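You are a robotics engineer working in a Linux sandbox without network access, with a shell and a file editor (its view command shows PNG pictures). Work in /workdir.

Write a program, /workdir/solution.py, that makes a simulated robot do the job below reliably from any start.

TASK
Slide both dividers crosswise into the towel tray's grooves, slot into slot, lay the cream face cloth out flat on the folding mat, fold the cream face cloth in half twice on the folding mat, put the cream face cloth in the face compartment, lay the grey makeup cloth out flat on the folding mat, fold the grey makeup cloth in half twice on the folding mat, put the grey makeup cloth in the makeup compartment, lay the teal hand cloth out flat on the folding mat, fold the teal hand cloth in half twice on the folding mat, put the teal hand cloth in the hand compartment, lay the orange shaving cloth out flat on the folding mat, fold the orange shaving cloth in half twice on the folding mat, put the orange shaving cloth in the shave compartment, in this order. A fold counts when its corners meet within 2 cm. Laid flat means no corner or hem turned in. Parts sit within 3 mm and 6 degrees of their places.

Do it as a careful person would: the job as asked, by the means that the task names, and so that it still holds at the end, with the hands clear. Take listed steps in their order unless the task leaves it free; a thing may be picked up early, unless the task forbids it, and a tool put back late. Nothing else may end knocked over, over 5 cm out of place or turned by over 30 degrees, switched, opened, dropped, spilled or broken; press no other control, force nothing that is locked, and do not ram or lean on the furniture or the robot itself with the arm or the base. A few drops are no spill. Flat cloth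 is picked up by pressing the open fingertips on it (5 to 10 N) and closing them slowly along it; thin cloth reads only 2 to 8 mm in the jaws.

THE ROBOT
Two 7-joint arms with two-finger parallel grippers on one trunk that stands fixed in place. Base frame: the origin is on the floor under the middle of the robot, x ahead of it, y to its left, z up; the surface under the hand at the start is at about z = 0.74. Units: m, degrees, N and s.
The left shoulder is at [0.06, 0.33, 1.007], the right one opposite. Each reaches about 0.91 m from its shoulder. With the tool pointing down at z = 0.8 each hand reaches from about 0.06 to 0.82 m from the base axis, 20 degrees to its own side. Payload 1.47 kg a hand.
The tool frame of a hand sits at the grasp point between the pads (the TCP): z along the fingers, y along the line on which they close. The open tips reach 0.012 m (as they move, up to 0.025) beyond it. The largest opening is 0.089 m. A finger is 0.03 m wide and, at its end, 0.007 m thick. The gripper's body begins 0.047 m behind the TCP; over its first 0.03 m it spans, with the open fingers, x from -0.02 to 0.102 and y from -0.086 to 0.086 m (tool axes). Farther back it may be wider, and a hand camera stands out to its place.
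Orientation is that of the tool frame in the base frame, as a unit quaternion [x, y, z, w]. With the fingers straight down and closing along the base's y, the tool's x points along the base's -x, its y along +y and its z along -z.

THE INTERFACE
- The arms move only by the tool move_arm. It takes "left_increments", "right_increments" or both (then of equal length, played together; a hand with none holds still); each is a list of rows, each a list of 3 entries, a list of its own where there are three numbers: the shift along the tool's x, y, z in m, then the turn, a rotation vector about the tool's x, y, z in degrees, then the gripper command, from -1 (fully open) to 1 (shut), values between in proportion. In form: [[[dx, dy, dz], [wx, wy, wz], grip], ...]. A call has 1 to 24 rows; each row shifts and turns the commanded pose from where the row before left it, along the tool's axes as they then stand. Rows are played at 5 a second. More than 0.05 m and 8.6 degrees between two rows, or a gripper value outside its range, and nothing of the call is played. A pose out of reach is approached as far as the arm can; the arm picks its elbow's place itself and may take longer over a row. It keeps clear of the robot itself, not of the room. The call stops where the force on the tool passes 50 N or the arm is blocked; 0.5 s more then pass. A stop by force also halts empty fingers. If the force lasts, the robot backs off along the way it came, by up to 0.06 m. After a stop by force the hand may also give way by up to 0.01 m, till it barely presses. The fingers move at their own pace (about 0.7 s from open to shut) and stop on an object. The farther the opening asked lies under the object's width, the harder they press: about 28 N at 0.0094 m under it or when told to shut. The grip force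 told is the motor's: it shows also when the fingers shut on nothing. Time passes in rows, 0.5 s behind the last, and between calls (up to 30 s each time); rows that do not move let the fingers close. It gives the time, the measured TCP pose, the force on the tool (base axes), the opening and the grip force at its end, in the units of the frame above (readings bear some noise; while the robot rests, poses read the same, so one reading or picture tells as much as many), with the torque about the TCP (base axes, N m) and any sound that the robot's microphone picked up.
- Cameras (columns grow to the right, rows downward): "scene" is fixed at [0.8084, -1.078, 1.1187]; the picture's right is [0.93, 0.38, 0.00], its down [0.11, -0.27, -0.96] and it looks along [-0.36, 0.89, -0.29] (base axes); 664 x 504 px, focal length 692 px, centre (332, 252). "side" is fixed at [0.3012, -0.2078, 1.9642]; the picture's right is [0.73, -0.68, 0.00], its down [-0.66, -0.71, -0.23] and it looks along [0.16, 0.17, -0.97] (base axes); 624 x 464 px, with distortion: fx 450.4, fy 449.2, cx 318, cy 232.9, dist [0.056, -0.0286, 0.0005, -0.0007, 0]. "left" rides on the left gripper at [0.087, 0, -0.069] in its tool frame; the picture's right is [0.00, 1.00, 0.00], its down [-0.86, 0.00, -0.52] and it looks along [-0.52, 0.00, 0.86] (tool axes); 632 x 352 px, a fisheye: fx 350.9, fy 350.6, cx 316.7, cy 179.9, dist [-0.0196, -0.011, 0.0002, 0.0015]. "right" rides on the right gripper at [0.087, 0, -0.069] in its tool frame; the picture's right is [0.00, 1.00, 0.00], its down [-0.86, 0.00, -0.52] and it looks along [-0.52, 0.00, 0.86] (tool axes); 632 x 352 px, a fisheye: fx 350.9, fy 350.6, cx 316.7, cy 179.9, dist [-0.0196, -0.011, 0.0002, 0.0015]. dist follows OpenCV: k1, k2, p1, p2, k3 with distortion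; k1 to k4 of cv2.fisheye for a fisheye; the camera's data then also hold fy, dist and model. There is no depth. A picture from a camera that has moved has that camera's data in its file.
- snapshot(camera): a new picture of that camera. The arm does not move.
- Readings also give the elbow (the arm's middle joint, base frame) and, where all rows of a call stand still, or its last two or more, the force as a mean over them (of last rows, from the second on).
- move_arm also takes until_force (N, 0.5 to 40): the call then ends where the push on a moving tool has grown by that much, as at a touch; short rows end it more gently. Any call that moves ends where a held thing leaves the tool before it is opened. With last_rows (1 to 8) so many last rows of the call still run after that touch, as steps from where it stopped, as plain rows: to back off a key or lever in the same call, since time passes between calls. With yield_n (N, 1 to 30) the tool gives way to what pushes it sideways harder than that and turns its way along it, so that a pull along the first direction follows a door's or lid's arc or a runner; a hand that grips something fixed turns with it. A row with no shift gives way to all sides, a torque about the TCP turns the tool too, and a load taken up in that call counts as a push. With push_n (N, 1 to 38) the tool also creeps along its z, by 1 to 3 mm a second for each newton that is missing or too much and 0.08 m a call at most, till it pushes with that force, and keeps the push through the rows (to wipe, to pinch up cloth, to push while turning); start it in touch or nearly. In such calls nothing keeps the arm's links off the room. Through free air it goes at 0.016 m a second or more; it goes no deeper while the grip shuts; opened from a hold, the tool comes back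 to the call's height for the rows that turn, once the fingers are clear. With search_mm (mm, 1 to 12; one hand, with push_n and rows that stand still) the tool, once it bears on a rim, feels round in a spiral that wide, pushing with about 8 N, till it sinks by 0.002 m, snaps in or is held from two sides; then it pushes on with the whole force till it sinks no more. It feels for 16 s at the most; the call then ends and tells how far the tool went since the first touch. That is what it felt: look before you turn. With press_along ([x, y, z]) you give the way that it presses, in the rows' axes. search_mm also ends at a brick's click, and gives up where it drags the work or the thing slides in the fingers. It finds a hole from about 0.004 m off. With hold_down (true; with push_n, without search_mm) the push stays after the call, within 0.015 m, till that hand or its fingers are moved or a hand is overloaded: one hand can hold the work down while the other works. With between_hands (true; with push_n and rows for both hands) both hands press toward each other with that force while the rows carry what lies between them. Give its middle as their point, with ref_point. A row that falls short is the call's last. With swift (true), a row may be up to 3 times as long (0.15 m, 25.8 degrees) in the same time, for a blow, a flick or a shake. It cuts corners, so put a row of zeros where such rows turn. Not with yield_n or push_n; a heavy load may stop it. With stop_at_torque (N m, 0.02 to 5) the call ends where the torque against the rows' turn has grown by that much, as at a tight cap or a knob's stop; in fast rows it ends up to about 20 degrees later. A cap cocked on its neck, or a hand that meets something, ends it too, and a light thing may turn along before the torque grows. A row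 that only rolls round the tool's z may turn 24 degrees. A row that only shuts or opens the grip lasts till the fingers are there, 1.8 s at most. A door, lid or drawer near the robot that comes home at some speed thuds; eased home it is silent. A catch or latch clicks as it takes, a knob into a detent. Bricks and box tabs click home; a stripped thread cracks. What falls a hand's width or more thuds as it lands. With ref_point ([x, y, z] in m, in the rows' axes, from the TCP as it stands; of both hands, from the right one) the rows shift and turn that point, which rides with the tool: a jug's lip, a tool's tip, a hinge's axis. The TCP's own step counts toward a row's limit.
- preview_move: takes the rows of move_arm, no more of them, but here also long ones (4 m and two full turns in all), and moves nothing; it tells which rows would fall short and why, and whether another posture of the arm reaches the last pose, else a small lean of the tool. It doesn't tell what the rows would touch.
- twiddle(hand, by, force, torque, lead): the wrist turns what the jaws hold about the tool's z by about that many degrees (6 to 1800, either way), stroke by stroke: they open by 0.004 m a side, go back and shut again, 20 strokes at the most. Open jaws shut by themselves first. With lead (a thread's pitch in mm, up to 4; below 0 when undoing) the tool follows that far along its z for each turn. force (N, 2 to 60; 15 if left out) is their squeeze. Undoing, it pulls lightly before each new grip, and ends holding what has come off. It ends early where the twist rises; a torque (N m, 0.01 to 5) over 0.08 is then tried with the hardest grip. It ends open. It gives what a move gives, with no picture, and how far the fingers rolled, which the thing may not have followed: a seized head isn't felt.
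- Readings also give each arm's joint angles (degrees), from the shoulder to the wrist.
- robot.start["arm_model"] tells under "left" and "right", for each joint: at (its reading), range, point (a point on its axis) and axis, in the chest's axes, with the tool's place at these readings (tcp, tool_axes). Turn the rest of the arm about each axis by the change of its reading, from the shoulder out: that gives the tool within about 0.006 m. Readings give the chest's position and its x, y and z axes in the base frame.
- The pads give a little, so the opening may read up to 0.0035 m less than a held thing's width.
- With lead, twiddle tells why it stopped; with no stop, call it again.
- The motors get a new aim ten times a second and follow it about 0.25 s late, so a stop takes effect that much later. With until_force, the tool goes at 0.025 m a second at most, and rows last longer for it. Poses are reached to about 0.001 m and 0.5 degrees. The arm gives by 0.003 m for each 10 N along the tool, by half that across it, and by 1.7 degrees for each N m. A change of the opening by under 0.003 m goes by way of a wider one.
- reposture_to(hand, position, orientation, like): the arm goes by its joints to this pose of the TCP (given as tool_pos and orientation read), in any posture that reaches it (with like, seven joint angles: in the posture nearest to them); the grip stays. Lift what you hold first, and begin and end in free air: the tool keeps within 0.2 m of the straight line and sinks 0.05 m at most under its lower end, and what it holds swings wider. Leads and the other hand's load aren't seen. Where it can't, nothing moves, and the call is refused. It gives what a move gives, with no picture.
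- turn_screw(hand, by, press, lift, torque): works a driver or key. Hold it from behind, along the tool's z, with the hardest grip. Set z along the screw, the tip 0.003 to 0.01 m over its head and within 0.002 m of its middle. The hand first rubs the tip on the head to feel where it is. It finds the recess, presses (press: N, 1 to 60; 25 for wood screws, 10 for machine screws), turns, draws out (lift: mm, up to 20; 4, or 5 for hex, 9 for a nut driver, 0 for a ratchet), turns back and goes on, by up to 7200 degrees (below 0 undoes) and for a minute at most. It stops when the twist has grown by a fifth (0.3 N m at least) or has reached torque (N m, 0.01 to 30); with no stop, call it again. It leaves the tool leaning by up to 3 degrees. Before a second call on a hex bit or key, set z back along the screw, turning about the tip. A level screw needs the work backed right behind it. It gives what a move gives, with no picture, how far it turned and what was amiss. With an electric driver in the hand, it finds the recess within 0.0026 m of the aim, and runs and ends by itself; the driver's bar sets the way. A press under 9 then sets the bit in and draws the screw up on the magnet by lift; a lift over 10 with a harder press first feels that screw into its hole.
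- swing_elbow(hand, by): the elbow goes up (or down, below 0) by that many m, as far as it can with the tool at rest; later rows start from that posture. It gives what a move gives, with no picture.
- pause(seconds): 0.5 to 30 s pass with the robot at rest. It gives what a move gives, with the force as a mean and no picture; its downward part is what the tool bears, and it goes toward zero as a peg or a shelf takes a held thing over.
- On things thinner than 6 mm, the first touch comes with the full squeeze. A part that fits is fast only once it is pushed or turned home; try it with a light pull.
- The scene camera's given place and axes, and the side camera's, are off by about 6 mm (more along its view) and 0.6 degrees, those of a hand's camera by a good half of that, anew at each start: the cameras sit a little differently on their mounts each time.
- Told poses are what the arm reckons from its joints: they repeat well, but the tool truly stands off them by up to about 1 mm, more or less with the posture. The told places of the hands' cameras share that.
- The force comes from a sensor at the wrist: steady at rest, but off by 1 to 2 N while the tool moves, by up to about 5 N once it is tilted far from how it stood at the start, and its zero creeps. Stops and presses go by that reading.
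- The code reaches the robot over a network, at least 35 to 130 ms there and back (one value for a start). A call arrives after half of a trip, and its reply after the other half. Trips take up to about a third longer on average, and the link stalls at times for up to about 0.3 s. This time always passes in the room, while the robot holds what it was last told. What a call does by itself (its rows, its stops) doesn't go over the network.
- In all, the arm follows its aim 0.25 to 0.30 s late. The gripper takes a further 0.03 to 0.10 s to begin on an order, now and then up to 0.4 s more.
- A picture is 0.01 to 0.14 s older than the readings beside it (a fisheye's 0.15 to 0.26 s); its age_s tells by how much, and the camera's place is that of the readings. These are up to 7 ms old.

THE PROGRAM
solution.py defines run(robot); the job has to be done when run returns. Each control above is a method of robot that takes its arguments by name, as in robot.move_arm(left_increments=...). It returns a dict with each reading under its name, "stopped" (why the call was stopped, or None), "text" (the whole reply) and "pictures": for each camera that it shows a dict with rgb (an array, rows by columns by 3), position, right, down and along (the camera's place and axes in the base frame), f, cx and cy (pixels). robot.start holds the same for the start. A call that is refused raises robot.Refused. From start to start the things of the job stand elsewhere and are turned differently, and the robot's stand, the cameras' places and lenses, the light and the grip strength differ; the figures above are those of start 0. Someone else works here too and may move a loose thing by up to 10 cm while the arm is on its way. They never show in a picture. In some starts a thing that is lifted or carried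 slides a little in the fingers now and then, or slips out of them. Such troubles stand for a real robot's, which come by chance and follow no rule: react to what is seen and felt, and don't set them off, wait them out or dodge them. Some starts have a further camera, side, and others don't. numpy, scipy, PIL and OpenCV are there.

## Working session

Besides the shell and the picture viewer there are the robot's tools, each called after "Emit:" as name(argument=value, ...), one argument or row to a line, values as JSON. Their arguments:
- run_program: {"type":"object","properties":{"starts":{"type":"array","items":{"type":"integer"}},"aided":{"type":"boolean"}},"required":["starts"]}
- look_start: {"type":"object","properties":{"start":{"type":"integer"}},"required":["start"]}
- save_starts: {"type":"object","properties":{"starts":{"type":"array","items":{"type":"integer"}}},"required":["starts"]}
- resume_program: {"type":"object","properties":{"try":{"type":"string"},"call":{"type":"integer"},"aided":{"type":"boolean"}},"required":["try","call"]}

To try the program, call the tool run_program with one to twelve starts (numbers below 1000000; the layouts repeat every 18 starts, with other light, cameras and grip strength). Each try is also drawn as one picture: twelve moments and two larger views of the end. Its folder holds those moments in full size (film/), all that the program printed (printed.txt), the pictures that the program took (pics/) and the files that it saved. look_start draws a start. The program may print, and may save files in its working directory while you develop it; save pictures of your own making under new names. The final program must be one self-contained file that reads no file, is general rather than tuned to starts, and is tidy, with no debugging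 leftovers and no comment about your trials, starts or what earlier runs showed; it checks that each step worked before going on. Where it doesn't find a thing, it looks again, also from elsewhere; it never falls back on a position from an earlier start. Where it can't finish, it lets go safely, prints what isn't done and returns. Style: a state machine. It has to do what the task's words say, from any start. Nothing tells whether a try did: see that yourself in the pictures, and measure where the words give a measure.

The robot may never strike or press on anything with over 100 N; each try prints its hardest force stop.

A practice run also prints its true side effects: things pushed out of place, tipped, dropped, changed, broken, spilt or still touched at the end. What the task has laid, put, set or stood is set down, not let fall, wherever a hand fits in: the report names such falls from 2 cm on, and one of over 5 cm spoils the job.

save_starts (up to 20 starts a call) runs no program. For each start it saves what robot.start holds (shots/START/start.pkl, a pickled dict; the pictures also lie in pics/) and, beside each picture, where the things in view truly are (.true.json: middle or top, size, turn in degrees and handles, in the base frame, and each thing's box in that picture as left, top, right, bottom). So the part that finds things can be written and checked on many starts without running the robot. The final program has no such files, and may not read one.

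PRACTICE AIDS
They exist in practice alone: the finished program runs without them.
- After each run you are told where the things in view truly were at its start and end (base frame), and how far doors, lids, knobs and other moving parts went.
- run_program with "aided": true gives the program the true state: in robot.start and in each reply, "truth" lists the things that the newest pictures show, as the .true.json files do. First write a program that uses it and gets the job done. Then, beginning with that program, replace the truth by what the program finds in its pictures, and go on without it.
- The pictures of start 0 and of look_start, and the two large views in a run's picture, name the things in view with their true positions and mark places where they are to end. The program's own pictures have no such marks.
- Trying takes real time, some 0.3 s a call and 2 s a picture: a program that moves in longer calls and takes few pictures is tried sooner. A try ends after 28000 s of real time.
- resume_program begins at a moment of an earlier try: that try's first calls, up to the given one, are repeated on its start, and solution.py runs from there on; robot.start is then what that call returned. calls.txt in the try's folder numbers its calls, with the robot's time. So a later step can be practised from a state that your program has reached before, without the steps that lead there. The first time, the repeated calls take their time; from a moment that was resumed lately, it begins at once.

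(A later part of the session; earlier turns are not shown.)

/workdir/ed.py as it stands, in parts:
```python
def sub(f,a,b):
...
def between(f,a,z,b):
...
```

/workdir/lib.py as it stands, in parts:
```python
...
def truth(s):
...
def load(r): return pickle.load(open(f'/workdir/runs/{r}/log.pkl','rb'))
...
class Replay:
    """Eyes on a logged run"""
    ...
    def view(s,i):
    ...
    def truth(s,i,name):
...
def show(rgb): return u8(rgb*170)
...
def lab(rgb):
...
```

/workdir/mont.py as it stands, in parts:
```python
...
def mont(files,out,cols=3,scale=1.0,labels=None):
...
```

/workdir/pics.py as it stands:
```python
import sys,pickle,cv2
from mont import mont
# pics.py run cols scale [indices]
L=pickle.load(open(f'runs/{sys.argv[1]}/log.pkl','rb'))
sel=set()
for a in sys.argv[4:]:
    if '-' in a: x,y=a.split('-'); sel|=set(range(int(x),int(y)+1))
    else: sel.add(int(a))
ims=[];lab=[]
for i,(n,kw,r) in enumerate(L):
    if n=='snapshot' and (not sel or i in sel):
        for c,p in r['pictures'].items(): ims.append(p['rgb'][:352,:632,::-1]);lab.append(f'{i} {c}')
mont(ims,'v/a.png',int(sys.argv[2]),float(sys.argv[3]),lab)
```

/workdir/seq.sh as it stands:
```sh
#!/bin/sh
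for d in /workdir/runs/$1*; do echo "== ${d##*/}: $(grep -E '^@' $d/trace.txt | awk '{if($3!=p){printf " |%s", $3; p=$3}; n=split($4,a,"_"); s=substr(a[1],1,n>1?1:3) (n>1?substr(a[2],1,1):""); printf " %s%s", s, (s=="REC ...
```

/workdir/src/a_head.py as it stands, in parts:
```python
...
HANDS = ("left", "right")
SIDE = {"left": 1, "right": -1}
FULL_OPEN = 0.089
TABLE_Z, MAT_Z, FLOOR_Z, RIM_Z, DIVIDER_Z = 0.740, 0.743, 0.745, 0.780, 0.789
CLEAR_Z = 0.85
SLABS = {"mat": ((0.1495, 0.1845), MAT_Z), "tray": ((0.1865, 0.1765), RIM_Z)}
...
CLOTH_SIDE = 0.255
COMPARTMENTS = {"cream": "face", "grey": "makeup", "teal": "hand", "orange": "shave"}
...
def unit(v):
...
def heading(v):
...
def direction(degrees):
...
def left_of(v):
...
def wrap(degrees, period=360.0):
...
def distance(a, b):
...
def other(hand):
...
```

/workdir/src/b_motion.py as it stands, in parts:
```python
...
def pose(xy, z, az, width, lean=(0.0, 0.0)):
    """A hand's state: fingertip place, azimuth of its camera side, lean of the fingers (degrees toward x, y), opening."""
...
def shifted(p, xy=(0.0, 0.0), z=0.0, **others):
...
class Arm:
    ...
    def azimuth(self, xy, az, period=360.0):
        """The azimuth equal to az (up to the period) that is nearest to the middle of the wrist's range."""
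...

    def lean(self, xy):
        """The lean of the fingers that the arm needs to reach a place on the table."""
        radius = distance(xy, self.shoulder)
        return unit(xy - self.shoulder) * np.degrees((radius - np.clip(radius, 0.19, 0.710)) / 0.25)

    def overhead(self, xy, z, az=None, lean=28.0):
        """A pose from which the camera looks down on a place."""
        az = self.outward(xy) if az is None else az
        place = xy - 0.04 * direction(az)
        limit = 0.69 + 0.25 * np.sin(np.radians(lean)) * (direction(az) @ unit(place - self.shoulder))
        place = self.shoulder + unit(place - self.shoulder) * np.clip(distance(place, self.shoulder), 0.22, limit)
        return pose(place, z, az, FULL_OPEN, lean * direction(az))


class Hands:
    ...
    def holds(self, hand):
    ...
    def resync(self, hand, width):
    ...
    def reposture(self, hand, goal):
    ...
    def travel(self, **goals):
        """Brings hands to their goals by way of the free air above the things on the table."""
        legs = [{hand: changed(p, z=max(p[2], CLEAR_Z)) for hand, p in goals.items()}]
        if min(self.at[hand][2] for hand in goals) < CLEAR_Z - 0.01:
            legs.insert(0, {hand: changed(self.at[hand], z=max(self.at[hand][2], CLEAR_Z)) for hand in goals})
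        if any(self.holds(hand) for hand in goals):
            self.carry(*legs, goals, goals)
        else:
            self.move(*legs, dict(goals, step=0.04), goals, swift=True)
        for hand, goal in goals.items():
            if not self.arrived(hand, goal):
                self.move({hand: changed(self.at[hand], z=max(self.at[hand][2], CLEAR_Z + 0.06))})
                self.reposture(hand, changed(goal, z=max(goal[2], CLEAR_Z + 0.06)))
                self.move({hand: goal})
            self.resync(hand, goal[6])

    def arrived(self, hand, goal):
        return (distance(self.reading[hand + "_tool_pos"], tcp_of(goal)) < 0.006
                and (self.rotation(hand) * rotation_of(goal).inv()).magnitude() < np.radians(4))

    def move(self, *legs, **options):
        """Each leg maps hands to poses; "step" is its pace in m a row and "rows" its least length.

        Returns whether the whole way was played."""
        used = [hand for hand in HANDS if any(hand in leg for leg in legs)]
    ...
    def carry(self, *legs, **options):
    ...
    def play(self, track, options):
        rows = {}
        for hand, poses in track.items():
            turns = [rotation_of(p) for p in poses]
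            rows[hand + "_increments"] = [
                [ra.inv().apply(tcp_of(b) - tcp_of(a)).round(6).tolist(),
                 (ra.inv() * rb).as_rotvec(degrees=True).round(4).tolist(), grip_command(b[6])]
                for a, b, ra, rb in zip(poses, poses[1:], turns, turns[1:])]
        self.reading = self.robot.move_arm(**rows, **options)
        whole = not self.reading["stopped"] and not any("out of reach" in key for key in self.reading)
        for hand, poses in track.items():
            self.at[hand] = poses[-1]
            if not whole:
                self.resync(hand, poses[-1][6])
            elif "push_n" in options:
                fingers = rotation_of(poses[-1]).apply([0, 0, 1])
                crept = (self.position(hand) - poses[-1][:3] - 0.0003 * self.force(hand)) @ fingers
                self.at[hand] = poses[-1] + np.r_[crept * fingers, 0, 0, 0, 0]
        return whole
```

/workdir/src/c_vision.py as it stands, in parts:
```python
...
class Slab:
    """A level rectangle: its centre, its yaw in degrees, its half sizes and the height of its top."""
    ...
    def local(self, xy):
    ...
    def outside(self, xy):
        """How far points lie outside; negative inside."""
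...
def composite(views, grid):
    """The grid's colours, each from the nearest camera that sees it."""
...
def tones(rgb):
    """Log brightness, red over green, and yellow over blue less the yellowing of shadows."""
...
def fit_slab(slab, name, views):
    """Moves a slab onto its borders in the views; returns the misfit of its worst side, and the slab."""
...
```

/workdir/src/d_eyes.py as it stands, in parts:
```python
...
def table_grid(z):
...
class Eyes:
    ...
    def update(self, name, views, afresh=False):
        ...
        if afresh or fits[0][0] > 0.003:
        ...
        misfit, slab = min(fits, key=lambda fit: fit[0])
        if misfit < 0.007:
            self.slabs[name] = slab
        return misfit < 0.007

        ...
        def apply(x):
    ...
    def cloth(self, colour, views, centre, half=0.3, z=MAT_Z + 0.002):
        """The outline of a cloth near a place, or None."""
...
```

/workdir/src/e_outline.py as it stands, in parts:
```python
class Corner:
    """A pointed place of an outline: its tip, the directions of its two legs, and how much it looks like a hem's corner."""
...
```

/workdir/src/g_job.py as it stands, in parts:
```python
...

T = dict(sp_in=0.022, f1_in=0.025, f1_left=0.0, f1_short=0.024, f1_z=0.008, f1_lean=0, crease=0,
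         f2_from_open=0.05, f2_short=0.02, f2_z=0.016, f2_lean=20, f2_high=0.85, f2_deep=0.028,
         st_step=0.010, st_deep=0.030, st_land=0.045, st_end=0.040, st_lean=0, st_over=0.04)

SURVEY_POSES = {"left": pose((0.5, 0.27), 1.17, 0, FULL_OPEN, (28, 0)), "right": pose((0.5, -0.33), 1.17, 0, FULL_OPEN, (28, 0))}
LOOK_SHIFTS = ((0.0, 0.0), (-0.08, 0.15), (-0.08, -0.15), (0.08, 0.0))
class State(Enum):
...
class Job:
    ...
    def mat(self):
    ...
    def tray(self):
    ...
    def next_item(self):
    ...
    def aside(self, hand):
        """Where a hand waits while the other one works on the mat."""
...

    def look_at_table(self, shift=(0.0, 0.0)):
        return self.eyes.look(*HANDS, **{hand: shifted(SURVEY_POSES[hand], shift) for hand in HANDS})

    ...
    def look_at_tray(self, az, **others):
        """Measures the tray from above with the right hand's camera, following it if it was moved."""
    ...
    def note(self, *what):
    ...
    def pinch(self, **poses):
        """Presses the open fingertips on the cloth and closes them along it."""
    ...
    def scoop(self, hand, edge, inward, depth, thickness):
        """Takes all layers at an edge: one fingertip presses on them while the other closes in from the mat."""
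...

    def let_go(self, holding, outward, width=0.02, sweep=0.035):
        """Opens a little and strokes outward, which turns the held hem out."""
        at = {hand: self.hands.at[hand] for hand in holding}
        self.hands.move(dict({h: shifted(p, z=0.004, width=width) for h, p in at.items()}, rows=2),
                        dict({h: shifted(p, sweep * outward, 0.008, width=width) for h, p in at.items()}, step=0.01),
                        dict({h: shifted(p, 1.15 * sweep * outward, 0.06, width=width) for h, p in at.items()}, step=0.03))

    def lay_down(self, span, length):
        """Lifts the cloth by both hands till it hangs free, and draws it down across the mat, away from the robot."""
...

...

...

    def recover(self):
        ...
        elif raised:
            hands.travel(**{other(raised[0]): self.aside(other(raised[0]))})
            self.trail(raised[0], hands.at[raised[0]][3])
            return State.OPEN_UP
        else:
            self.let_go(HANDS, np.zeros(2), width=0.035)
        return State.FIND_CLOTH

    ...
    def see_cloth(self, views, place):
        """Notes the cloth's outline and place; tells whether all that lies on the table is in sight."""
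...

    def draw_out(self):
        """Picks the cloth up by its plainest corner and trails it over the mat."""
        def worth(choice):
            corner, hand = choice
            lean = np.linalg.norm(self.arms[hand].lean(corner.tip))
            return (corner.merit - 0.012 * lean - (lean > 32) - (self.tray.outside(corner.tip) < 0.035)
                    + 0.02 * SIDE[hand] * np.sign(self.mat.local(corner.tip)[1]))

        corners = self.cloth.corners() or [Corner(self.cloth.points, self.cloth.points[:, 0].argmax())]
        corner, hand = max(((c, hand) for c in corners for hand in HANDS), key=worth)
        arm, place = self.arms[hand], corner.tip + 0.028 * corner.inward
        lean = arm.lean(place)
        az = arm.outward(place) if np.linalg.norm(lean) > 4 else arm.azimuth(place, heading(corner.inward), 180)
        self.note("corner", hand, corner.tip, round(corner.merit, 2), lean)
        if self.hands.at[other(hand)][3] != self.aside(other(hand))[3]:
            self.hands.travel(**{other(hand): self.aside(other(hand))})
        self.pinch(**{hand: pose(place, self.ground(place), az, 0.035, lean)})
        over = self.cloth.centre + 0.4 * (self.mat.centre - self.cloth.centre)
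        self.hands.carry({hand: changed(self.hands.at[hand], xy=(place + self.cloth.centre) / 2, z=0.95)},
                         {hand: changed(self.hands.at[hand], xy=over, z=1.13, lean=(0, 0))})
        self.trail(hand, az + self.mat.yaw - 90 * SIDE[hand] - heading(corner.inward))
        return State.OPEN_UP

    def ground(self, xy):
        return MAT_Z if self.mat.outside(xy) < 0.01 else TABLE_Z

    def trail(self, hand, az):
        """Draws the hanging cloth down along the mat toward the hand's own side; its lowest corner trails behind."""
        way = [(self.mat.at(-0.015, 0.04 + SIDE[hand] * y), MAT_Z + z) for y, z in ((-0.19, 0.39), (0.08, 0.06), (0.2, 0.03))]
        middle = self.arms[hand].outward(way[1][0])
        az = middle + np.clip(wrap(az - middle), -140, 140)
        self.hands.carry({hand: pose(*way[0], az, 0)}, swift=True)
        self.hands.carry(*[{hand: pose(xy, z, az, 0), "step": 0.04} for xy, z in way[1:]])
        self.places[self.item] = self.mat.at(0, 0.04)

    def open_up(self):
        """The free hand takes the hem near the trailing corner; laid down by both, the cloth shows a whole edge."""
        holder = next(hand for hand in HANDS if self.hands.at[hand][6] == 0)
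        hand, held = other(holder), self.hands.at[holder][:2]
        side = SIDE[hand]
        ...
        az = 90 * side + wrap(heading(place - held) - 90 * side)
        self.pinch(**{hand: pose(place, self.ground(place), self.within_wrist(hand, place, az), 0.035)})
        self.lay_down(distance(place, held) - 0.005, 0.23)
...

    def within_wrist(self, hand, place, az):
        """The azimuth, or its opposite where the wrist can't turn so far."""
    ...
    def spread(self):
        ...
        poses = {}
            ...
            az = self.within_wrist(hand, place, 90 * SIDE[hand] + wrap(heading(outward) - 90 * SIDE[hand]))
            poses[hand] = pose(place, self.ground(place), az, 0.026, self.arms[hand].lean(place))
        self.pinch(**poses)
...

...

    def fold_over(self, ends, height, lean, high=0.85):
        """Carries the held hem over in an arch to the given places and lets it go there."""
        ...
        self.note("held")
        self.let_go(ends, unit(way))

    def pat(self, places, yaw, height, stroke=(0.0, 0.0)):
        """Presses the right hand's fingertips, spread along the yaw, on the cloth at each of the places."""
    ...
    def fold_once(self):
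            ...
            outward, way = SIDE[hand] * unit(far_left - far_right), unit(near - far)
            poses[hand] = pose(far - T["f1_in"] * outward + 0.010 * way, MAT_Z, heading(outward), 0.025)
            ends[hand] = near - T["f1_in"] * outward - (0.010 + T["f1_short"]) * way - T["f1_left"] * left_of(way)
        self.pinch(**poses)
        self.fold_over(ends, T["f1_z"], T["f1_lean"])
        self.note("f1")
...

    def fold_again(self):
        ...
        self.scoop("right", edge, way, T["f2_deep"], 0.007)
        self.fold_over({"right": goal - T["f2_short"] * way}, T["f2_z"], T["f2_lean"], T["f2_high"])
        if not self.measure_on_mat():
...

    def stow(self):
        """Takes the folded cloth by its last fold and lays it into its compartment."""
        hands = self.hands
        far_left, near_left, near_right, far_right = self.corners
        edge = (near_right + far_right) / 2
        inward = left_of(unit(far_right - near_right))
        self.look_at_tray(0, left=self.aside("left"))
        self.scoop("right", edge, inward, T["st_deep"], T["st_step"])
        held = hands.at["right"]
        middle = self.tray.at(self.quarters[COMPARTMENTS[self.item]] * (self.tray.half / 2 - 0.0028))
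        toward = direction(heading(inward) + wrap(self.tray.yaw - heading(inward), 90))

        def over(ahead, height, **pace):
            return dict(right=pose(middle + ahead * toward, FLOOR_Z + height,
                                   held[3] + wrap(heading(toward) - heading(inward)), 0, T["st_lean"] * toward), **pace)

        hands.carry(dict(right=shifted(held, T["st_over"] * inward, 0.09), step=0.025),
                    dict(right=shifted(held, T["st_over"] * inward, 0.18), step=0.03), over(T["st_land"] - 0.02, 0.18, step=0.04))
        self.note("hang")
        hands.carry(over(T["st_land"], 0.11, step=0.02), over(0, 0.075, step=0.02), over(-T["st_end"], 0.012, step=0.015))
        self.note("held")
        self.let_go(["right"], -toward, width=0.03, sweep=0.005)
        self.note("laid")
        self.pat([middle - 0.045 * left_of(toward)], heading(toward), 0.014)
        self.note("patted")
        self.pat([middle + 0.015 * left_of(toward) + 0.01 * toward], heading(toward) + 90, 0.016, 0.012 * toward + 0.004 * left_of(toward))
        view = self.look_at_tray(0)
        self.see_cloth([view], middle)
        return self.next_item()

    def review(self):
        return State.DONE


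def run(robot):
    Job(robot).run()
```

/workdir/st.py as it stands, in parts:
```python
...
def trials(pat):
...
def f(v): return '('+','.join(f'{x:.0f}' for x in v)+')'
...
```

```bash
cd /workdir; cat > tx.sh <<'E'
#!/bin/sh
# tx.sh RUNDIR from to
awk -v a=$2 -v b=$3 '/^[#@]/{n=substr($1,2)+0} n>=a&&n<=b' /workdir/runs/$1/trace.txt | grep -v " snap " | sed "s/array//g; s/  */ /g; s/{'stopped in.*//; s/ w=[0-9]*//; s/ g[0-9.]*//g" | cut -c1-${4:-330}
E
chmod +x tx.sh; ./tx.sh 020_start3105 62 68; ./tx.sh 020_start3105 76 83 420; echo; ./tx.sh 020_start3104 125 130 420; echo; ./tx.sh 020_start3102 63 66; ./tx.sh 020_start3102 133 136;  echo; ./tx.sh 020_start3103 129 132; ./tx.sh 020_start3100 124 127
```

```text
#62 move t=111.5 r=3 swift=True R[0.4338,-0.271,1.0421] F[-0.3,0.1,0.0] w0.0887 
#63 move t=114.2 l=10 swift=True L[0.3345,0.5573,0.7744] F[0.1,0.0,-0.3] w0.0348 
#64 move t=117.0 l=11 push_n=7 L[0.3369,0.5583,0.7682] F[1.4,-0.5,7.6] w0.0032 
 . pinch 0.0032 | [[-116,255,0],[-23,239,1],[49,271,0],[-93,434,5]] open0.36 top53 d[79,94,166,181,207,216]
#65 move t=119.8 l=11 L[0.3842,0.3446,1.1532] F[0.4,-0.4,-0.8] w0.0023 
#66 move t=121.7 l=5 swift=True L[0.3941,0.0202,1.1552] F[0.4,-0.7,-1.3] w0.0 stopped in row 5 (left hand): the held thing left the tool; the commanded pose is now the 
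@66 t=122 cream DRAW_OUT -> RECOVER [[10,-70,3],[-34,-217,0],[24,-51,5],[-3,-89,38]] open0.22 top65 d[24,42,57,137,153,176]
#67 move t=123.3 l=5 r=5 L[0.3943,0.0224,1.2175] F[-0.1,-0.3,-0.2] w0.0351 R[0.4331,-0.271,1.1145] F[0.1,0.2,-0.3] w0.0351 
@67 t=123 cream RECOVER -> FIND_CLOTH [[10,-70,3],[-34,-217,0],[24,-51,5],[-3,-89,36]] open0.22 top65 d[24,40,56,137,153,176]
#68 move t=125.9 l=10 r=10 swift=True L[0.3272,0.458,0.9907] F[-0.3,0.0,-0.7] w0.0884 R[0.4331,-0.2712,1.0421] F[-0.4,0.2,-0.1] w0.0887 
#76 move t=134.7 r=7 swift=True R[0.4367,0.075,0.7785] F[0.2,-0.1,0.5] w0.0348 
#77 move t=137.5 r=11 push_n=7 R[0.4355,0.0774,0.7721] F[-3.6,-1.1,7.8] w0.0087 
 . pinch 0.0087 | [[10,-70,2],[-34,-217,0],[22,-48,3],[-8,-89,39]] open0.21 top64 d[25,45,62,136,153,178]
#78 move t=140.1 r=9 R[0.4072,0.0651,1.1536] F[-0.3,-0.1,-0.3] w0.0084 
#79 move t=141.7 r=9 swift=True R[0.4043,0.1509,1.1532] F[0.0,0.1,-0.5] w0.0084 {'right hand out of reach, approached as far as the arm can': 'row 3 (row 3: the arm is stretched; short by 0.02 m and 10.0 degrees)'}
@79 t=142 cream DRAW_OUT -> RECOVER [[-71,-69,82],[-28,9,186],[7,17,382],[33,-46,226]] open0.16 top402 d[91,137,170,179,199,322]
#80 move t=142.9 l=3 swift=True L[0.4348,0.5685,1.0423] F[0.0,-0.2,-0.5] w0.0884 
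#81 move t=144.2 r=4 swift=True R[0.4042,0.1516,1.1531] F[-0.1,0.2,-0.2] w0.0084 {'right hand out of reach, approached as far as the arm can': 'row 1 (row 1: the arm is stretched; short by 0.056 m and 0.0 degrees)'}
@81 t=144 cream RECOVER -> RECOVER [[-67,-52,79],[-44,4,186],[7,18,382],[25,-39,222]] open0.14 top402 d[89,123,171,171,203,320]
#82 move t=145.4 l=3 swift=True L[0.4336,0.5688,1.0424] F[-0.1,-0.2,-0.5] w0.0884 
#83 move t=146.4 r=4 swift=True R[0.4034,0.1527,1.1521] F[-0.1,-0.2,-0.4] w0.0084 {'right hand out of reach, approached as far as the arm can': 'row 1 (row 1: the arm is stretched; short by 0.056 m and 0.0 degrees)'}
@83 t=146 cream RECOVER -> RECOVER [[-74,-27,77],[-47,17,187],[7,20,381],[17,-36,218]] open0.14 top401 d[89,122,168,173,201,318]

#125 move t=239.9 l=7 swift=True L[0.6556,0.376,0.7739] F[0.3,0.3,0.3] w0.0348 
#126 move t=242.7 l=11 push_n=7 L[0.6578,0.3752,0.7683] F[0.0,0.5,7.5] w0.0032 
 . pinch 0.0032 | [[345,287,0],[327,379,-1],[324,453,4],[169,308,5]] open0.36 top50 d[74,94,167,173,177,212]
#127 move t=245.7 l=11 L[0.629,0.2659,1.1528] F[-0.1,0.0,0.1] w0.0032 
#128 move t=247.7 l=7 swift=True L[0.4974,-0.0023,1.1545] F[0.3,-0.2,-0.1] w0.0028 {'left hand out of reach, approached as far as the arm can': 'row 6 (row 6: joint 1 at its end (1 is at the shoulder); short by 0.051 m and 15.0 degrees)'}
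@128 t=248rey DRAW_OUT -> RECOVER [[27,22,174],[49,-112,64],[57,37,181],[14,-33,382]] open0.16 top389 d[34,175,190,216,217,330]
#129 move t=249.0 r=3 swift=True R[0.4856,-0.3722,1.0431] F[-0.5,-0.1,0.3] w0.0888 
#130 move t=249.8 l=2 swift=True L[0.4968,-0.0033,1.1545] F[0.2,0.0,-0.2] w0.0028 {'left hand out of reach, approached as far as the arm can': 'row 1 (row 1: joint 1 at its end (1 is at the shoulder); short by 0.054 m and 0.0 degrees)'}
@130 t=250rey RECOVER -> RECOVER [[31,19,173],[66,-93,62],[59,28,177],[14,-34,382]] open0.16 top389 d[30,162,167,216,219,330]

#63 move t=113.3 l=8 swift=True L[0.3446,0.474,0.7748] F[0.1,0.1,0.1] w0.0349 
#64 move t=116.2 l=11 push_n=7 L[0.3478,0.4732,0.7683] F[0.1,-1.3,7.9] w0.002 
 . pinch 0.002 | [[-111,267,0],[-17,287,-1],[59,295,2],[-88,448,1]] open0.36 top50 d[76,96,172,176,182,212]
#65 move t=118.7 l=11 L[0.382,0.3345,1.0719] F[-0.2,-1.7,2.0] w0.0 stopped in row 10 (left hand): the held thing left the tool; the commanded pose is now the 
@65 t=119 cream DRAW_OUT -> RECOVER [[-56,344,1],[-42,296,0],[25,406,5],[-18,352,32]] open0.23 top62 d[50,50,69,74,102,129]
#66 move t=120.3 l=5 r=5 L[0.3799,0.336,1.1303] F[0.0,-0.2,0.0] w0.0349 R[0.4355,-0.3694,1.114] F[-0.1,0.2,-0.4] w0.0349 
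@66 t=120 cream RECOVER -> FIND_CLOTH [[-56,344,1],[-42,296,0],[25,406,5],[-18,352,32]] open0.23 top62 d[50,50,69,74,102,129]
#133 move t=262.9 l=11 push_n=7 L[0.5697,0.3809,0.7676] F[0.0,0.4,7.9] w0.0036 
 . pinch 0.0036 | [[307,282,0],[328,380,1],[302,452,0],[126,317,3]] open0.38 top49 d[77,100,170,184,212,222]
#134 move t=265.7 l=10 L[0.5595,0.2627,1.1531] F[-0.1,-0.2,0.2] w0.0032 
#135 move t=267.6 l=6 swift=True L[0.43,-0.0343,1.1552] F[0.5,-0.7,-0.8] w0.0 stopped in row 6 (left hand): the held thing left the tool; the commanded pose is now the {'left hand out of reach, approached as far as the arm can': 'row 6 (row 6: joint 1 at its end (1 is at the shoulder); short by 0.057 m and 17.0 degrees)', 'stopp
@135 t=268rey DRAW_OUT -> RECOVER [[-29,-75,3],[77,-140,6],[-60,-45,3],[-39,-20,3]] open0.28 top58 d[33,43,56,124,167,167]
#136 move t=269.1 l=5 r=5 L[0.4302,-0.0332,1.1734] F[0.2,0.1,0.1] w0.0351 R[0.4353,-0.369,1.0882] F[-0.5,-0.1,-0.2] w0.0356 {'left hand out of reach, approached as far as the arm can': 'row 4 (row 4: joint 1 at its end (1 is at the shoulder); short by 0.016 m and 0.0 degrees)'}
@136 t=269rey RECOVER -> FIND_CLOTH [[-29,-75,3],[77,-140,6],[-60,-45,3],[-39,-20,3]] open0.28 top58 d[33,43,56,124,167,167]

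#129 move t=236.4 r=7 swift=True R[0.3545,0.0133,0.7784] F[0.4,-0.3,0.1] w0.0348 
#130 move t=239.1 r=11 push_n=7 R[0.3566,0.0141,0.7713] F[0.6,-1.1,7.2] w0.0072 
 . pinch 0.0072 | [[15,17,3],[-27,-97,11],[30,31,3],[-20,261,18]] open0.51 top28 d[21,122,140,236,247,358]
#131 move t=240.2 l=15 r=15 L[0.3975,0.2753,0.8051] F[-0.6,-1.4,1.0] w0.0019 R[0.3551,0.0007,0.7959] F[-0.2,-1.2,2.7] w0.0 stopped in row 3 (right hand): the held thing left the tool; the commanded pose is now the 
@131 t=240rey OPEN_UP -> RECOVER [[15,17,3],[-27,-98,11],[30,31,3],[-24,249,32]] open0.52 top38 d[21,123,141,226,237,348]
#132 move t=241.8 l=5 r=5 L[0.3968,0.278,0.8636] F[-0.2,-0.2,-0.4] w0.0343 R[0.3546,0.0004,0.8532] F[0.0,-0.1,0.0] w0.0348 
@132 t=242rey RECOVER -> FIND_CLOTH [[15,17,3],[-27,-98,11],[30,31,3],[-24,257,6]] open0.53 top26 d[21,123,141,232,243,355]
 . hem [ 0.3111 -0.0029] 116 0.004 0.076 0.246 | [[-70,11,27],[-53,159,31],[7,184,3],[-51,-6,16]] open0.38 top45 d[28,71,149,166,191,199]
#125 move t=248.0 r=13 swift=True R[0.2997,0.0698,0.7786] F[-0.6,0.7,1.4] w0.0353 
#126 move t=250.8 r=11 push_n=7 R[0.3011,0.0691,0.7736] F[0.6,-1.0,5.7] w0.0 
 . pinch 0.0 | [[-85,21,21],[-53,159,31],[7,184,3],[-51,-7,15]] open0.37 top45 d[44,71,142,167,188,200]
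@126 t=251 cream OPEN_UP -> RECOVER [[-85,21,21],[-53,159,31],[7,184,3],[-51,-7,15]] open0.37 top45 d[44,71,142,167,188,200]
#127 move t=252.4 l=5 r=5 L[0.3492,0.2388,0.8578] F[0.2,-0.1,0.2] w0.0344 R[0.2995,0.0685,0.8311] F[-0.1,0.2,0.1] w0.0344 
@127 t=252 cream RECOVER -> FIND_CLOTH [[-68,10,26],[-57,160,26],[7,184,3],[-51,-7,15]] open0.4 top38 d[26,72,150,167,191,200]
```

```bash
cd /workdir; python - <<'E'
from lib import *
R=Replay('020_start3101'); ims=[]
vs=[R.view(i) for i in (4,5)]
for v in vs: ims+=[show(v.rgb),lab(v.rgb)]
print(R.E.white)
g=table_grid(MAT_Z); rgb=composite(vs,g); T=truth(3101)
for n in ('folding mat','face compartment'):
    m=np.linalg.norm(g.xy-T[n]['top'][:2],axis=-1)<.07; print(n,np.nanmedian(tones(rgb[m]),0))
mont(ims,'v/a.png',4,.5)
E
```

```text
{'left': array([188., 173., 148.]), 'right': array([196., 190., 170.])}
folding mat [-0.867 -0.104 -0.277]
face compartment [-0.452  0.201  0.406]
```

View /workdir/v/a.png

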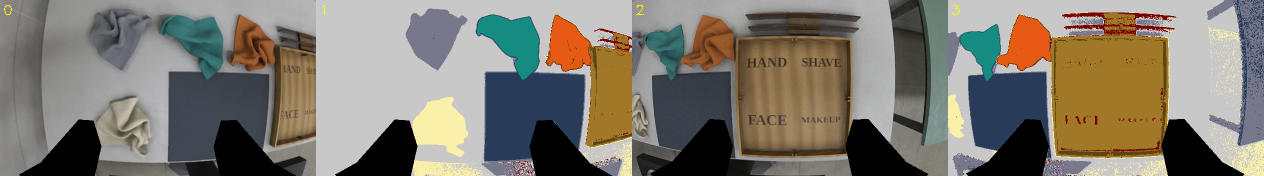

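```bash
cd /workdir; python - <<'E'
from lib import *
R=Replay('020_start3101'); vs=[R.view(i) for i in (4,5)]
print([fit_slab(Slab((.415,.05),0,*SLABS['mat']),'mat',v)[0] for v in (vs,vs[:1],vs[1:])])
print(R.H.arms['left'].range.tolist())
for run,h,rng in (('020_start3104','left',(6,9,18,60,63,65,66,67,71,73,75,79,81,83,123,125,127,128)),('018_start3010','left',(63,65,66)),('020_start3105','right',(76,78,79))):
    L=load(run); print(run)
    for i in rng:
        r=L[i][2]
        if h+'_joint angles' in r: print(i,r[h+'_tool_pos'],round(heading(Rotation.from_quat(r[h+'_orientation']).apply([1,0,0]))),r[h+'_joint angles'],r[h+'_elbow'])
E
grep -h "out of reach" runs/020*/trace.txt runs/018*/trace.txt | grep -v "row 1 (" | sed "s/ F\[[^]]*\] w[0-9.]* g[0-9.]*//g; s/out of reach, approached as far as the arm can//" | cut -c1-250
```

```text
[np.float64(0.008128248089766116), np.float64(0.0015460149314174693), np.float64(0.005120184878074641)]
[[-175.0, 175.0], [-116.0, 118.0], [-175.0, 175.0], [-3.0, 181.0], [-175.0, 175.0], [-95.0, 178.0], [-175.0, 175.0]]
020_start3104
6 [0.4657, 0.1741, 1.0905] 90 [-3.8, -6.7, 26.8, 103.0, -4.3, 85.9, 113.3] [0.0741, 0.3067, 1.3031]
9 [0.4581, 0.0971, 1.0105] -80 [15.6, -13.5, 4.8, 130.1, 32.1, 52.8, -77.0] [0.042, 0.331, 1.3042]
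18 [0.53, -0.038, 1.0113] 90 [21.3, 14.3, 12.0, 97.0, 18.6, 57.9, 114.3] [0.17, 0.2759, 1.278]
60 [0.3819, 0.342, 0.9908] 2 [10.4, -55.8, -12.3, 164.7, -17.1, 43.1, 12.6] [-0.1481, 0.3791, 1.2141]
63 [0.4003, 0.431, 0.7746] -65 [43.2, 4.1, -58.4, 152.5, 8.2, 25.7, -87.7] [0.1259, 0.3298, 1.297]
65 [0.4403, 0.2238, 1.1546] -65 [45.5, -15.4, -24.2, 100.4, -6.3, 93.7, -43.7] [0.053, 0.3681, 1.3021]
66 [0.4501, -0.1032, 1.1566] -90 [53.9, 35.1, -14.4, 36.0, 8.6, 109.7, -45.0] [0.194, 0.168, 1.217]
67 [0.45, 0.2874, 0.7969] -90 [34.6, 4.3, -28.0, 144.8, 3.9, 31.4, -87.0] [0.1299, 0.311, 1.2959]
71 [0.45, 0.2867, 0.7971] -90 [34.7, 4.3, -28.0, 144.7, 3.8, 31.5, -86.8] [0.1299, 0.311, 1.2959]
73 [0.5604, 0.1815, 0.78] -96 [37.0, 27.4, -21.4, 115.9, 15.5, 39.3, -90.3] [0.2142, 0.2381, 1.245]
75 [0.4657, 0.1702, 1.0904] 90 [60.1, -6.6, -32.2, 102.3, -10.6, 87.0, 118.9] [0.0902, 0.3349, 1.303]
79 [0.4076, 0.0266, 0.772] -51 [68.6, 20.0, -26.8, 130.4, 16.6, 32.3, -21.9] [0.135, 0.2039, 1.2661]
81 [0.5576, 0.1346, 0.778] -91 [53.5, 33.0, -34.3, 112.2, 27.0, 42.7, -88.0] [0.2009, 0.19, 1.2289]
83 [0.4654, 0.1711, 1.0893] 90 [118.1, 26.1, -109.9, 101.9, 16.6, 88.8, 95.7] [0.0501, 0.207, 1.2781]
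125 [0.6556, 0.376, 0.7739] 33 [146.8, -44.7, -144.6, 94.6, -31.7, 51.2, 48.0] [0.275, 0.4338, 1.1849]
127 [0.629, 0.2659, 1.1528] 33 [163.0, -33.4, -132.9, 47.2, -24.8, 107.0, 50.5] [0.2538, 0.349, 1.232]
128 [0.4974, -0.0023, 1.1545] -57 [175.0, -42.4, -92.0, 57.3, -46.9, 111.9, 3.4] [0.2631, 0.295, 1.2219]
018_start3010
63 [0.2955, 0.3957, 0.7748] -59 [38.9, -37.1, -70.3, 169.7, -59.3, 41.7, -34.9] [-0.036, 0.471, 1.251]
65 [0.3403, 0.1878, 1.1555] -59 [54.1, -30.9, -17.9, 112.5, -9.0, 96.9, -21.7] [0.0099, 0.4269, 1.284]
66 [0.3507, -0.1472, 1.1613] -90 [63.9, 24.1, -8.8, 52.7, 4.0, 103.2, -33.0] [0.141, 0.184, 1.253]
020_start3105
76 [0.4367, 0.075, 0.7785] 82 [74.2, 34.5, -29.9, 107.8, 24.5, 43.8, -51.1] [0.141, -0.141, 1.2231]
78 [0.4072, 0.0651, 1.1536] 82 [77.1, 16.2, -36.9, 68.8, 9.6, 98.0, -39.5] [0.1181, -0.218, 1.2769]
79 [0.4043, 0.1509, 1.1532] 36 [63.2, 43.4, -34.5, 24.4, 25.3, 115.3, 12.1] [0.1911, -0.136, 1.19]
#135 move t=267.6 w=4 l=6 swift=True L[0.43,-0.0343,1.1552] stopped in row 6 (left hand): the held thing left the tool; the commanded pose is now the  {'left hand ': 'row 6 (row 6: joint 1 at its end (1 is at the shoulder); short by 0.057 m and 17.0 
#136 move t=269.1 w=1 l=5 r=5 L[0.4302,-0.0332,1.1734] R[0.4353,-0.369,1.0882]  {'left hand ': 'row 4 (row 4: joint 1 at its end (1 is at the shoulder); short by 0.016 m and 0.0 degrees)'}
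#148 move t=287.8 w=7 r=7 swift=True R[0.4097,0.1472,1.1537]  {'right hand ': 'row 4 (row 4: the arm is stretched; short by 0.007 m and 3.0 degrees)'}
#142 move t=257.9 w=6 r=10 R[0.4057,0.0761,1.1185]  {'right hand ': 'row 10 (row 10: joint 1 at its end (1 is at the shoulder); short by 0.035 m and 0.0 degrees)'}
#128 move t=247.7 w=5 l=7 swift=True L[0.4974,-0.0023,1.1545]  {'left hand ': 'row 6 (row 6: joint 1 at its end (1 is at the shoulder); short by 0.051 m and 15.0 degrees)'}
#79 move t=141.7 w=4 r=9 swift=True R[0.4043,0.1509,1.1532]  {'right hand ': 'row 3 (row 3: the arm is stretched; short by 0.02 m and 10.0 degrees)'}
#70 move t=126.6 w=3 r=7 swift=True R[0.311,-0.0452,0.9135]  {'right hand ': "row 3 (row 3: the arm would meet the robot's body; short by 0.051 m and 5.0 degrees)"}
```

```bash
cd /workdir; python - <<'E'
from st import *
for t in trials('020'):
    print(t['run'],{k:v for k,v in t['T'].items() if k in('f2_from_open','f2_lean','f2_deep','st_deep','st_over')})
    for k,e in t['S'].items():
        if k in('scoop','held+','FOLD_AGAIN','scoop+','hang','held++','laid'): print('  ',k,e['call'],''.join(f(c) for c in e['c'][[1,0,3,2]]),e['a'])
E
python pics.py 020_start3102 4 0.5 112-126; cp v/a.png v/b.png; python pics.py 020_start3100 4 0.5 105-115; python -c "
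import cv2,numpy as np
a,b=cv2.imread('v/a.png'),cv2.imread('v/b.png'); cv2.imwrite('v/a.png',np.vstack([b,a]))"
```

```text
020_start3100 {'f2_from_open': 0.035, 'f2_lean': 0, 'f2_deep': 0.03, 'st_deep': 0.022, 'st_over': 0.05}
   scoop 106 (-129,127,3)(-129,127,11)(-129,-118,24)(-123,-119,3) (0.0097,)
   held+ 108 (-129,127,3)(-129,128,9)(-127,103,44)(-120,88,23) ()
   FOLD_AGAIN 113 (-129,127,3)(-128,133,6)(-132,199,4)(-140,186,12) ('INSPECT',)
020_start3100 {'f2_from_open': 0.035, 'f2_lean': 0, 'f2_deep': 0.03, 'st_deep': 0.022, 'st_over': 0.05}
   scoop 176 (-136,126,8)(-132,130,11)(-127,-115,23)(-116,-117,3) (0.0084,)
   held+ 178 (-136,126,6)(-131,133,7)(-132,108,42)(-120,90,22) ()
   FOLD_AGAIN 183 (-137,127,3)(-130,137,3)(-141,200,2)(-146,190,13) ('INSPECT',)
020_start3102 {'f2_from_open': 0.035, 'f2_lean': 0, 'f2_deep': 0.022, 'st_deep': 0.03, 'st_over': 0.01}
   scoop 105 (-114,147,3)(-103,156,15)(-128,-94,17)(-121,-104,2) (0.0076,)
   held+ 107 (-114,147,3)(-103,157,15)(-113,137,29)(-102,119,21) ()
   FOLD_AGAIN 112 (-114,147,3)(-103,158,10)(-112,152,18)(-108,144,35) ('STOW',)
   scoop+ 116 (-114,146,3)(-104,158,11)(-113,150,18)(-110,139,34) (0.0112,)
   hang 118 (-70,-307,69)(-66,-273,63)(-66,-264,80)(-65,-250,99) ()
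   held++ 120 (-78,-306,6)(-67,-295,4)(-69,-254,15)(-67,-263,45) ()
   laid 122 (-79,-300,7)(-68,-289,4)(-69,-246,10)(-69,-253,40) ()
020_start3103 {'f2_from_open': 0.06, 'f2_lean': 25, 'f2_deep': 0.022, 'st_deep': 0.03, 'st_over': 0.05}
   scoop 95 (-126,137,3)(-123,136,16)(-121,-117,25)(-122,-119,13) (0.0048,)
   held+ 97 (-126,137,3)(-123,138,14)(-119,124,33)(-120,109,34) ()
   FOLD_AGAIN 102 (-126,137,3)(-124,138,12)(-127,131,20)(-123,113,25) ('STOW',)
   scoop+ 106 (-126,137,3)(-124,138,12)(-126,131,20)(-124,111,25) (0.0103,)
   hang 108 (-79,-317,48)(-84,-291,60)(-74,-275,78)(-81,-262,114) ()
   held++ 110 (-78,-303,5)(-84,-282,7)(-72,-253,5)(-81,-279,20) ()
   laid 112 (-79,-305,5)(-85,-284,7)(-72,-254,5)(-84,-278,20) ()
020_start3104 {'f2_from_open': 0.035, 'f2_lean': 0, 'f2_deep': 0.022, 'st_deep': 0.03, 'st_over': 0.05}
   scoop 98 (-136,129,3)(-115,128,9)(-116,-120,17)(-125,-122,3) (0.0076,)
   held+ 100 (-136,129,3)(-115,129,9)(-128,106,28)(-136,100,14) ()
   FOLD_AGAIN 105 (-136,129,3)(-115,129,9)(-130,117,16)(-137,102,19) ('STOW',)
   scoop+ 109 (-137,127,3)(-115,129,9)(-129,114,16)(-136,98,20) (0.0096,)
   hang 111 (-80,-326,52)(-62,-308,60)(-75,-284,82)(-85,-270,107) ()
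   held++ 113 (-82,-293,5)(-62,-290,10)(-72,-267,13)(-87,-283,18) ()
   laid 115 (-84,-293,5)(-64,-289,9)(-75,-265,12)(-91,-282,16) ()
```

View /workdir/v/a.png

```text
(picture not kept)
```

```bash
cd /workdir
python - <<'E'
from ed import *
f='b_motion.py'
between(f,'    def lean(self, xy):','    def overhead','''    def lean(self, xy, z=MAT_Z):
        """The least lean of the fingers with which the arm reaches a place."""
        radius, angles = distance(xy, self.shoulder), np.radians(np.arange(0, 60, 0.5))
        stretch = np.hypot(radius - HAND_LENGTH * np.sin(angles), z + HAND_LENGTH * np.cos(angles) - self.points[0, 2])
        outward = np.r_[stretch < ARM_LENGTH - 0.06 * (z - MAT_Z), True].argmax() / 2
        return unit(xy - self.shoulder) * (outward - np.degrees(max(0.19 - radius, 0) / HAND_LENGTH))

''')
sub('a_head.py','FULL_OPEN = 0.089\n','FULL_OPEN, ARM_LENGTH, HAND_LENGTH = 0.089, 0.711, 0.272\n')
sub(f,'''                self.move({hand: goal})
            self.resync(hand, goal[6])
''','''                self.move({hand: goal})
            elif goal[2] > CLEAR_Z + 0.1 and self.wound_up(hand) and not self.holds(hand):
                with suppress(self.robot.Refused):
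                    self.reposture(hand, goal)
            self.resync(hand, goal[6])

    def wound_up(self, hand):
        """Whether the first and third joints, which can undo each other, have drifted toward their ends."""
        first, _, third = self.reading[hand + "_joint angles"][:3]
        return abs(first - third) > 150
''')
f='d_eyes.py'
sub(f,'''        if misfit < 0.007:
            self.slabs[name] = slab
        return misfit < 0.007''','''        found = misfit < (0.007 if self.mount["right"].any() else 0.016)
        if found:
            self.slabs[name] = slab
        return found''')
f='g_job.py'
between(f,'T = dict(','SURVEY_POSES','''T = dict(do_w=0.05, do_in=0.036, ou_w=0.045, sp_w=0.032, sp_in=0.028, f1_in=0.035, f1_left=0.006, f1_short=0.022, f1_z=0.008, f1_lean=0, crease=0,
         f1_w=0.025, f1_rel=0.02, f1_sweep=0.035, f2_rel=0.045, f2_sweep=0.045, rel_up=0.004,
         f2_from_open=0.05, f2_short=0.02, f2_z=0.016, f2_lean=20, f2_high=0.85, f2_deep=0.028,
         st_side=0, st_step=0.014, st_deep=0.05, st_land=0.02, st_lean=0, st_rel=0.06, st_sweep=0.0)


''')
between(f,'    def let_go(','    def lay_down(','''    def let_go(self, holding, outward, width=0.02, sweep=0.035):
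        """Opens, and strokes outward with the inner finger, which turns the held hem out."""
        at = {hand: shifted(self.hands.at[hand], (width - 0.02) / 2 * outward, width=width) for hand in holding}
        self.hands.move(dict({h: shifted(p, z=T["rel_up"]) for h, p in at.items()}, rows=3),
                        dict({h: shifted(p, sweep * outward, 2 * T["rel_up"]) for h, p in at.items()}, step=0.01),
                        dict({h: shifted(p, 1.15 * sweep * outward, 0.06) for h, p in at.items()}, step=0.03))

''')
sub(f,'def fold_over(self, ends, height, lean, high=0.85):','def fold_over(self, ends, height, lean, high, *release):')
sub(f,'self.let_go(ends, unit(way))','self.let_go(ends, unit(way), *release)')
sub(f,'T["f1_z"], T["f1_lean"])','T["f1_z"], T["f1_lean"], 0.85, T["f1_rel"], T["f1_sweep"])')
sub(f,'T["f2_lean"], T["f2_high"])','T["f2_lean"], T["f2_high"], T["f2_rel"], T["f2_sweep"])')
sub(f,'heading(outward), 0.025)','heading(outward), T["f1_w"])')
sub(f,'az, 0.026, self.arms','az, T["sp_w"], self.arms')
sub(f,'self.within_wrist(hand, place, az), 0.035)','self.within_wrist(hand, place, az), T["ou_w"])')
between(f,'    def draw_out(self):','    def open_up(self):','''    def draw_out(self):
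        """Picks the cloth up by its plainest corner and trails it over the mat."""
        def worth(choice):
            corner, hand = choice
            lean = np.linalg.norm(self.arms[hand].lean(corner.tip))
            return (corner.merit - 0.012 * lean - (lean > 32) - (self.tray.outside(corner.tip) < 0.035)
                    - 0.003 * np.linalg.norm(self.trail_poses(hand, 0)[0][4:6])
                    + 0.02 * SIDE[hand] * np.sign(self.mat.local(corner.tip)[1]))

        corners = self.cloth.corners() or [Corner(self.cloth.points, self.cloth.points[:, 0].argmax())]
        corner, hand = max(((c, hand) for c in corners for hand in HANDS), key=worth)
        arm, place = self.arms[hand], corner.tip + T["do_in"] * corner.inward
        lean = arm.lean(place)
        az = arm.outward(place) if np.linalg.norm(lean) > 4 else arm.azimuth(place, heading(corner.inward), 180)
        self.note("corner", hand, corner.tip, round(corner.merit, 2), lean)
        self.step_aside(other(hand))
        self.pinch(**{hand: pose(place, self.ground(place), az, T["do_w"], lean)})
        way = (((place + self.cloth.centre) / 2, 0.95), (self.cloth.centre + 0.4 * (self.mat.centre - self.cloth.centre), 1.12))
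        self.hands.carry(*[{hand: pose(xy, z, az, 0, arm.lean(xy, z))} for xy, z in way])
        self.trail(hand, az + self.mat.yaw - 90 * SIDE[hand] - heading(corner.inward))
        return State.OPEN_UP

    def ground(self, xy):
        return MAT_Z if self.mat.outside(xy) < 0.01 else TABLE_Z

    def trail_poses(self, hand, az):
        arm = self.arms[hand]
        way = [(self.mat.at(0.0, 0.04 + SIDE[hand] * y), MAT_Z + z) for y, z in ((-0.18, 0.375), (0.08, 0.06), (0.195, 0.03))]
        az = arm.outward(way[1][0]) + np.clip(wrap(az - arm.outward(way[1][0])), -135, 135)
        return [pose(xy, z, az, 0, arm.lean(xy, z)) for xy, z in way]

    def trail(self, hand, az):
        """Draws the hanging cloth down along the mat toward the hand's own side; its lowest corner trails behind."""
        first, *rest = self.trail_poses(hand, az)
        self.hands.carry({hand: first}, swift=True)
        self.hands.carry(*[{hand: p, "step": 0.04} for p in rest])
        self.places[self.item] = self.mat.at(0, 0.04)

''')
sub(f,'''    def look_at_table(self''','''    def step_aside(self, hand):
        if not self.hands.arrived(hand, self.aside(hand)):
            self.hands.travel(**{hand: self.aside(hand)})

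    def look_at_table(self''')
sub(f,'''            hands.travel(**{other(raised[0]): self.aside(other(raised[0]))})
''','''            self.step_aside(other(raised[0]))
''')
sub(f,'''            self.let_go(HANDS, np.zeros(2), width=0.035)
''','''            shut = [hand for hand in HANDS if hands.at[hand][6] == 0] or HANDS
            self.places[self.item] = np.mean([hands.at[hand][:2] for hand in shut], 0)
            self.let_go(shut, np.zeros(2), width=0.05)
''')
between(f,'    def stow(self):','    def review(self):','''    def stow(self):
        """Takes the folded cloth by its last fold and lays it into its compartment."""
        hands, depth = self.hands, T["st_deep"]
        far_left, near_left, near_right, far_right = self.corners
        edge = (near_right + far_right) / 2
        inward = left_of(unit(far_right - near_right))
        if T["st_side"]:
            inward = -left_of(unit(far_left - near_left))
            edge = near_left + 0.045 * unit(far_left - near_left)
        self.look_at_tray(0, left=self.aside("left"))
        self.scoop("right", edge, inward, depth, T["st_step"])
        held, free = hands.at["right"], CLOTH_SIDE / 2 - depth + 0.015
        middle = self.tray.at(self.quarters[COMPARTMENTS[self.item]] * (self.tray.half / 2 - 0.0028))
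        turn = wrap(self.tray.yaw - heading(inward), 90)
        toward = direction(heading(inward) + turn)
        end = pose(middle + (CLOTH_SIDE / 2 - free) * toward, held[2] + 0.004, held[3] + turn, 0, T["st_lean"] * toward)

        def arch(p, way):
            return [dict(right=shifted(p, free * (1 - np.cos(a)) * way, free * np.sin(a)), step=0.025)
                    for a in np.radians([0, 25, 50, 75, 90])]

        ahead = (free + T["st_land"]) * toward
        hands.carry(*arch(held, inward)[1:4], dict(right=shifted(held, 0.06 * inward, 0.16), step=0.03),
                    dict(right=shifted(end, 0.5 * ahead, 0.16), step=0.04))
        self.note("hang")
        hands.carry(dict(right=shifted(end, 0.7 * ahead, free + 0.01), step=0.02), *arch(end, ahead / free)[3::-1])
        self.note("held")
        self.let_go(["right"], -toward, T["st_rel"], T["st_sweep"])
        self.note("laid")
        toward = toward * (1 - 2 * T["st_side"])
        self.pat([middle - 0.045 * left_of(toward)], heading(toward), 0.014)
        self.note("patted")
        self.pat([middle + 0.015 * left_of(toward) + 0.01 * toward], heading(toward) + 90, 0.016, 0.012 * toward + 0.004 * left_of(toward))
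        view = self.look_at_tray(0)
        self.see_cloth([view], middle)
        return self.next_item()

''')
# rows that fall short no longer interrupt a carry
f='b_motion.py'
sub(f,'''        whole = not self.reading["stopped"] and not any("out of reach" in key for key in self.reading)
''','''        stopped = bool(self.reading["stopped"])
''')
sub(f,'''            if not whole:
''','''            if stopped or any(hand in key and "out of reach" in key for key in self.reading):
''')
sub(f,"        return whole\n","        return not stopped\n")
E
sed -n '/def move/,/def carry/p' src/b_motion.py; python - <<'E'
from lib import *
L=load('020_start3104'); print(L[128][2]['text'][-420:]); print([ (k,v) for k,v in L[128][2].items() if 'reach' in k or k=='stopped'])
E
```

```text
    def move(self, *legs, **options):
        """Each leg maps hands to poses; "step" is its pace in m a row and "rows" its least length.

        Returns whether the whole way was played."""
        used = [hand for hand in HANDS if any(hand in leg for leg in legs)]
        pace, turn_pace = (0.07, 20.0) if options.get("swift") else (0.046, 8.2)
        track = {hand: [self.at[hand]] for hand in used}
        for leg in legs:
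            spans = {hand: leg.get(hand, track[hand][-1]) - track[hand][-1] for hand in used}
            count = int(np.ceil(max([leg.get("rows", 1)] + [max(
                np.linalg.norm(s[:3]) / leg.get("step", pace),
                (np.linalg.norm(s[3:6]) + 0.3 * min(abs(s[3]), np.linalg.norm(s[4:6]))) / turn_pace)
                for s in spans.values()])))
            for hand in used:
                first = track[hand][-1]
                track[hand] += [first + spans[hand] * (k + 1) / count for k in range(count)]
        begin = 0
        while begin < len(track[used[0]]) - 1:
            if self.play({hand: [self.at[hand]] + track[hand][begin + 1:begin + 25] for hand in used}, options):
                begin += 24
            elif "left the tool" in (self.reading["stopped"] or "") and all(self.at[hand][6] > 0 for hand in used):
                begin += int(re.search(r"\d+", self.reading["stopped"])[0]) - 1
            else:
                return False
        return True

    def carry(self, *legs, **options):
ntation: [0.866, -0.5, 0.0, 0.0]
right_force: [-0.2, 0.1, 0.2]
right_ft_torque: [-0.01, -0.03, -0.03]
right_grip_width: 0.0888
right_finger_force: 0.0
right_joint angles: [31.2, -12.4, -33.3, 115.4, -7.0, 75.1, 60.2]
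right_elbow: [0.058, -0.3653, 1.3029]
left joints allow a turn about the tool's z of: [180.0, -170.0]
chest position: [0.0, 0.0001, 1.0069]
chest axes: [[1.0, 0.0, 0.0], [0.0, 1.0, 0.0], [0.0, 0.0, 1.0]]
[('stopped', None), ('left hand out of reach, approached as far as the arm can', 'row 6 (row 6: joint 1 at its end (1 is at the shoulder); short by 0.051 m and 15.0 degrees)')]
```

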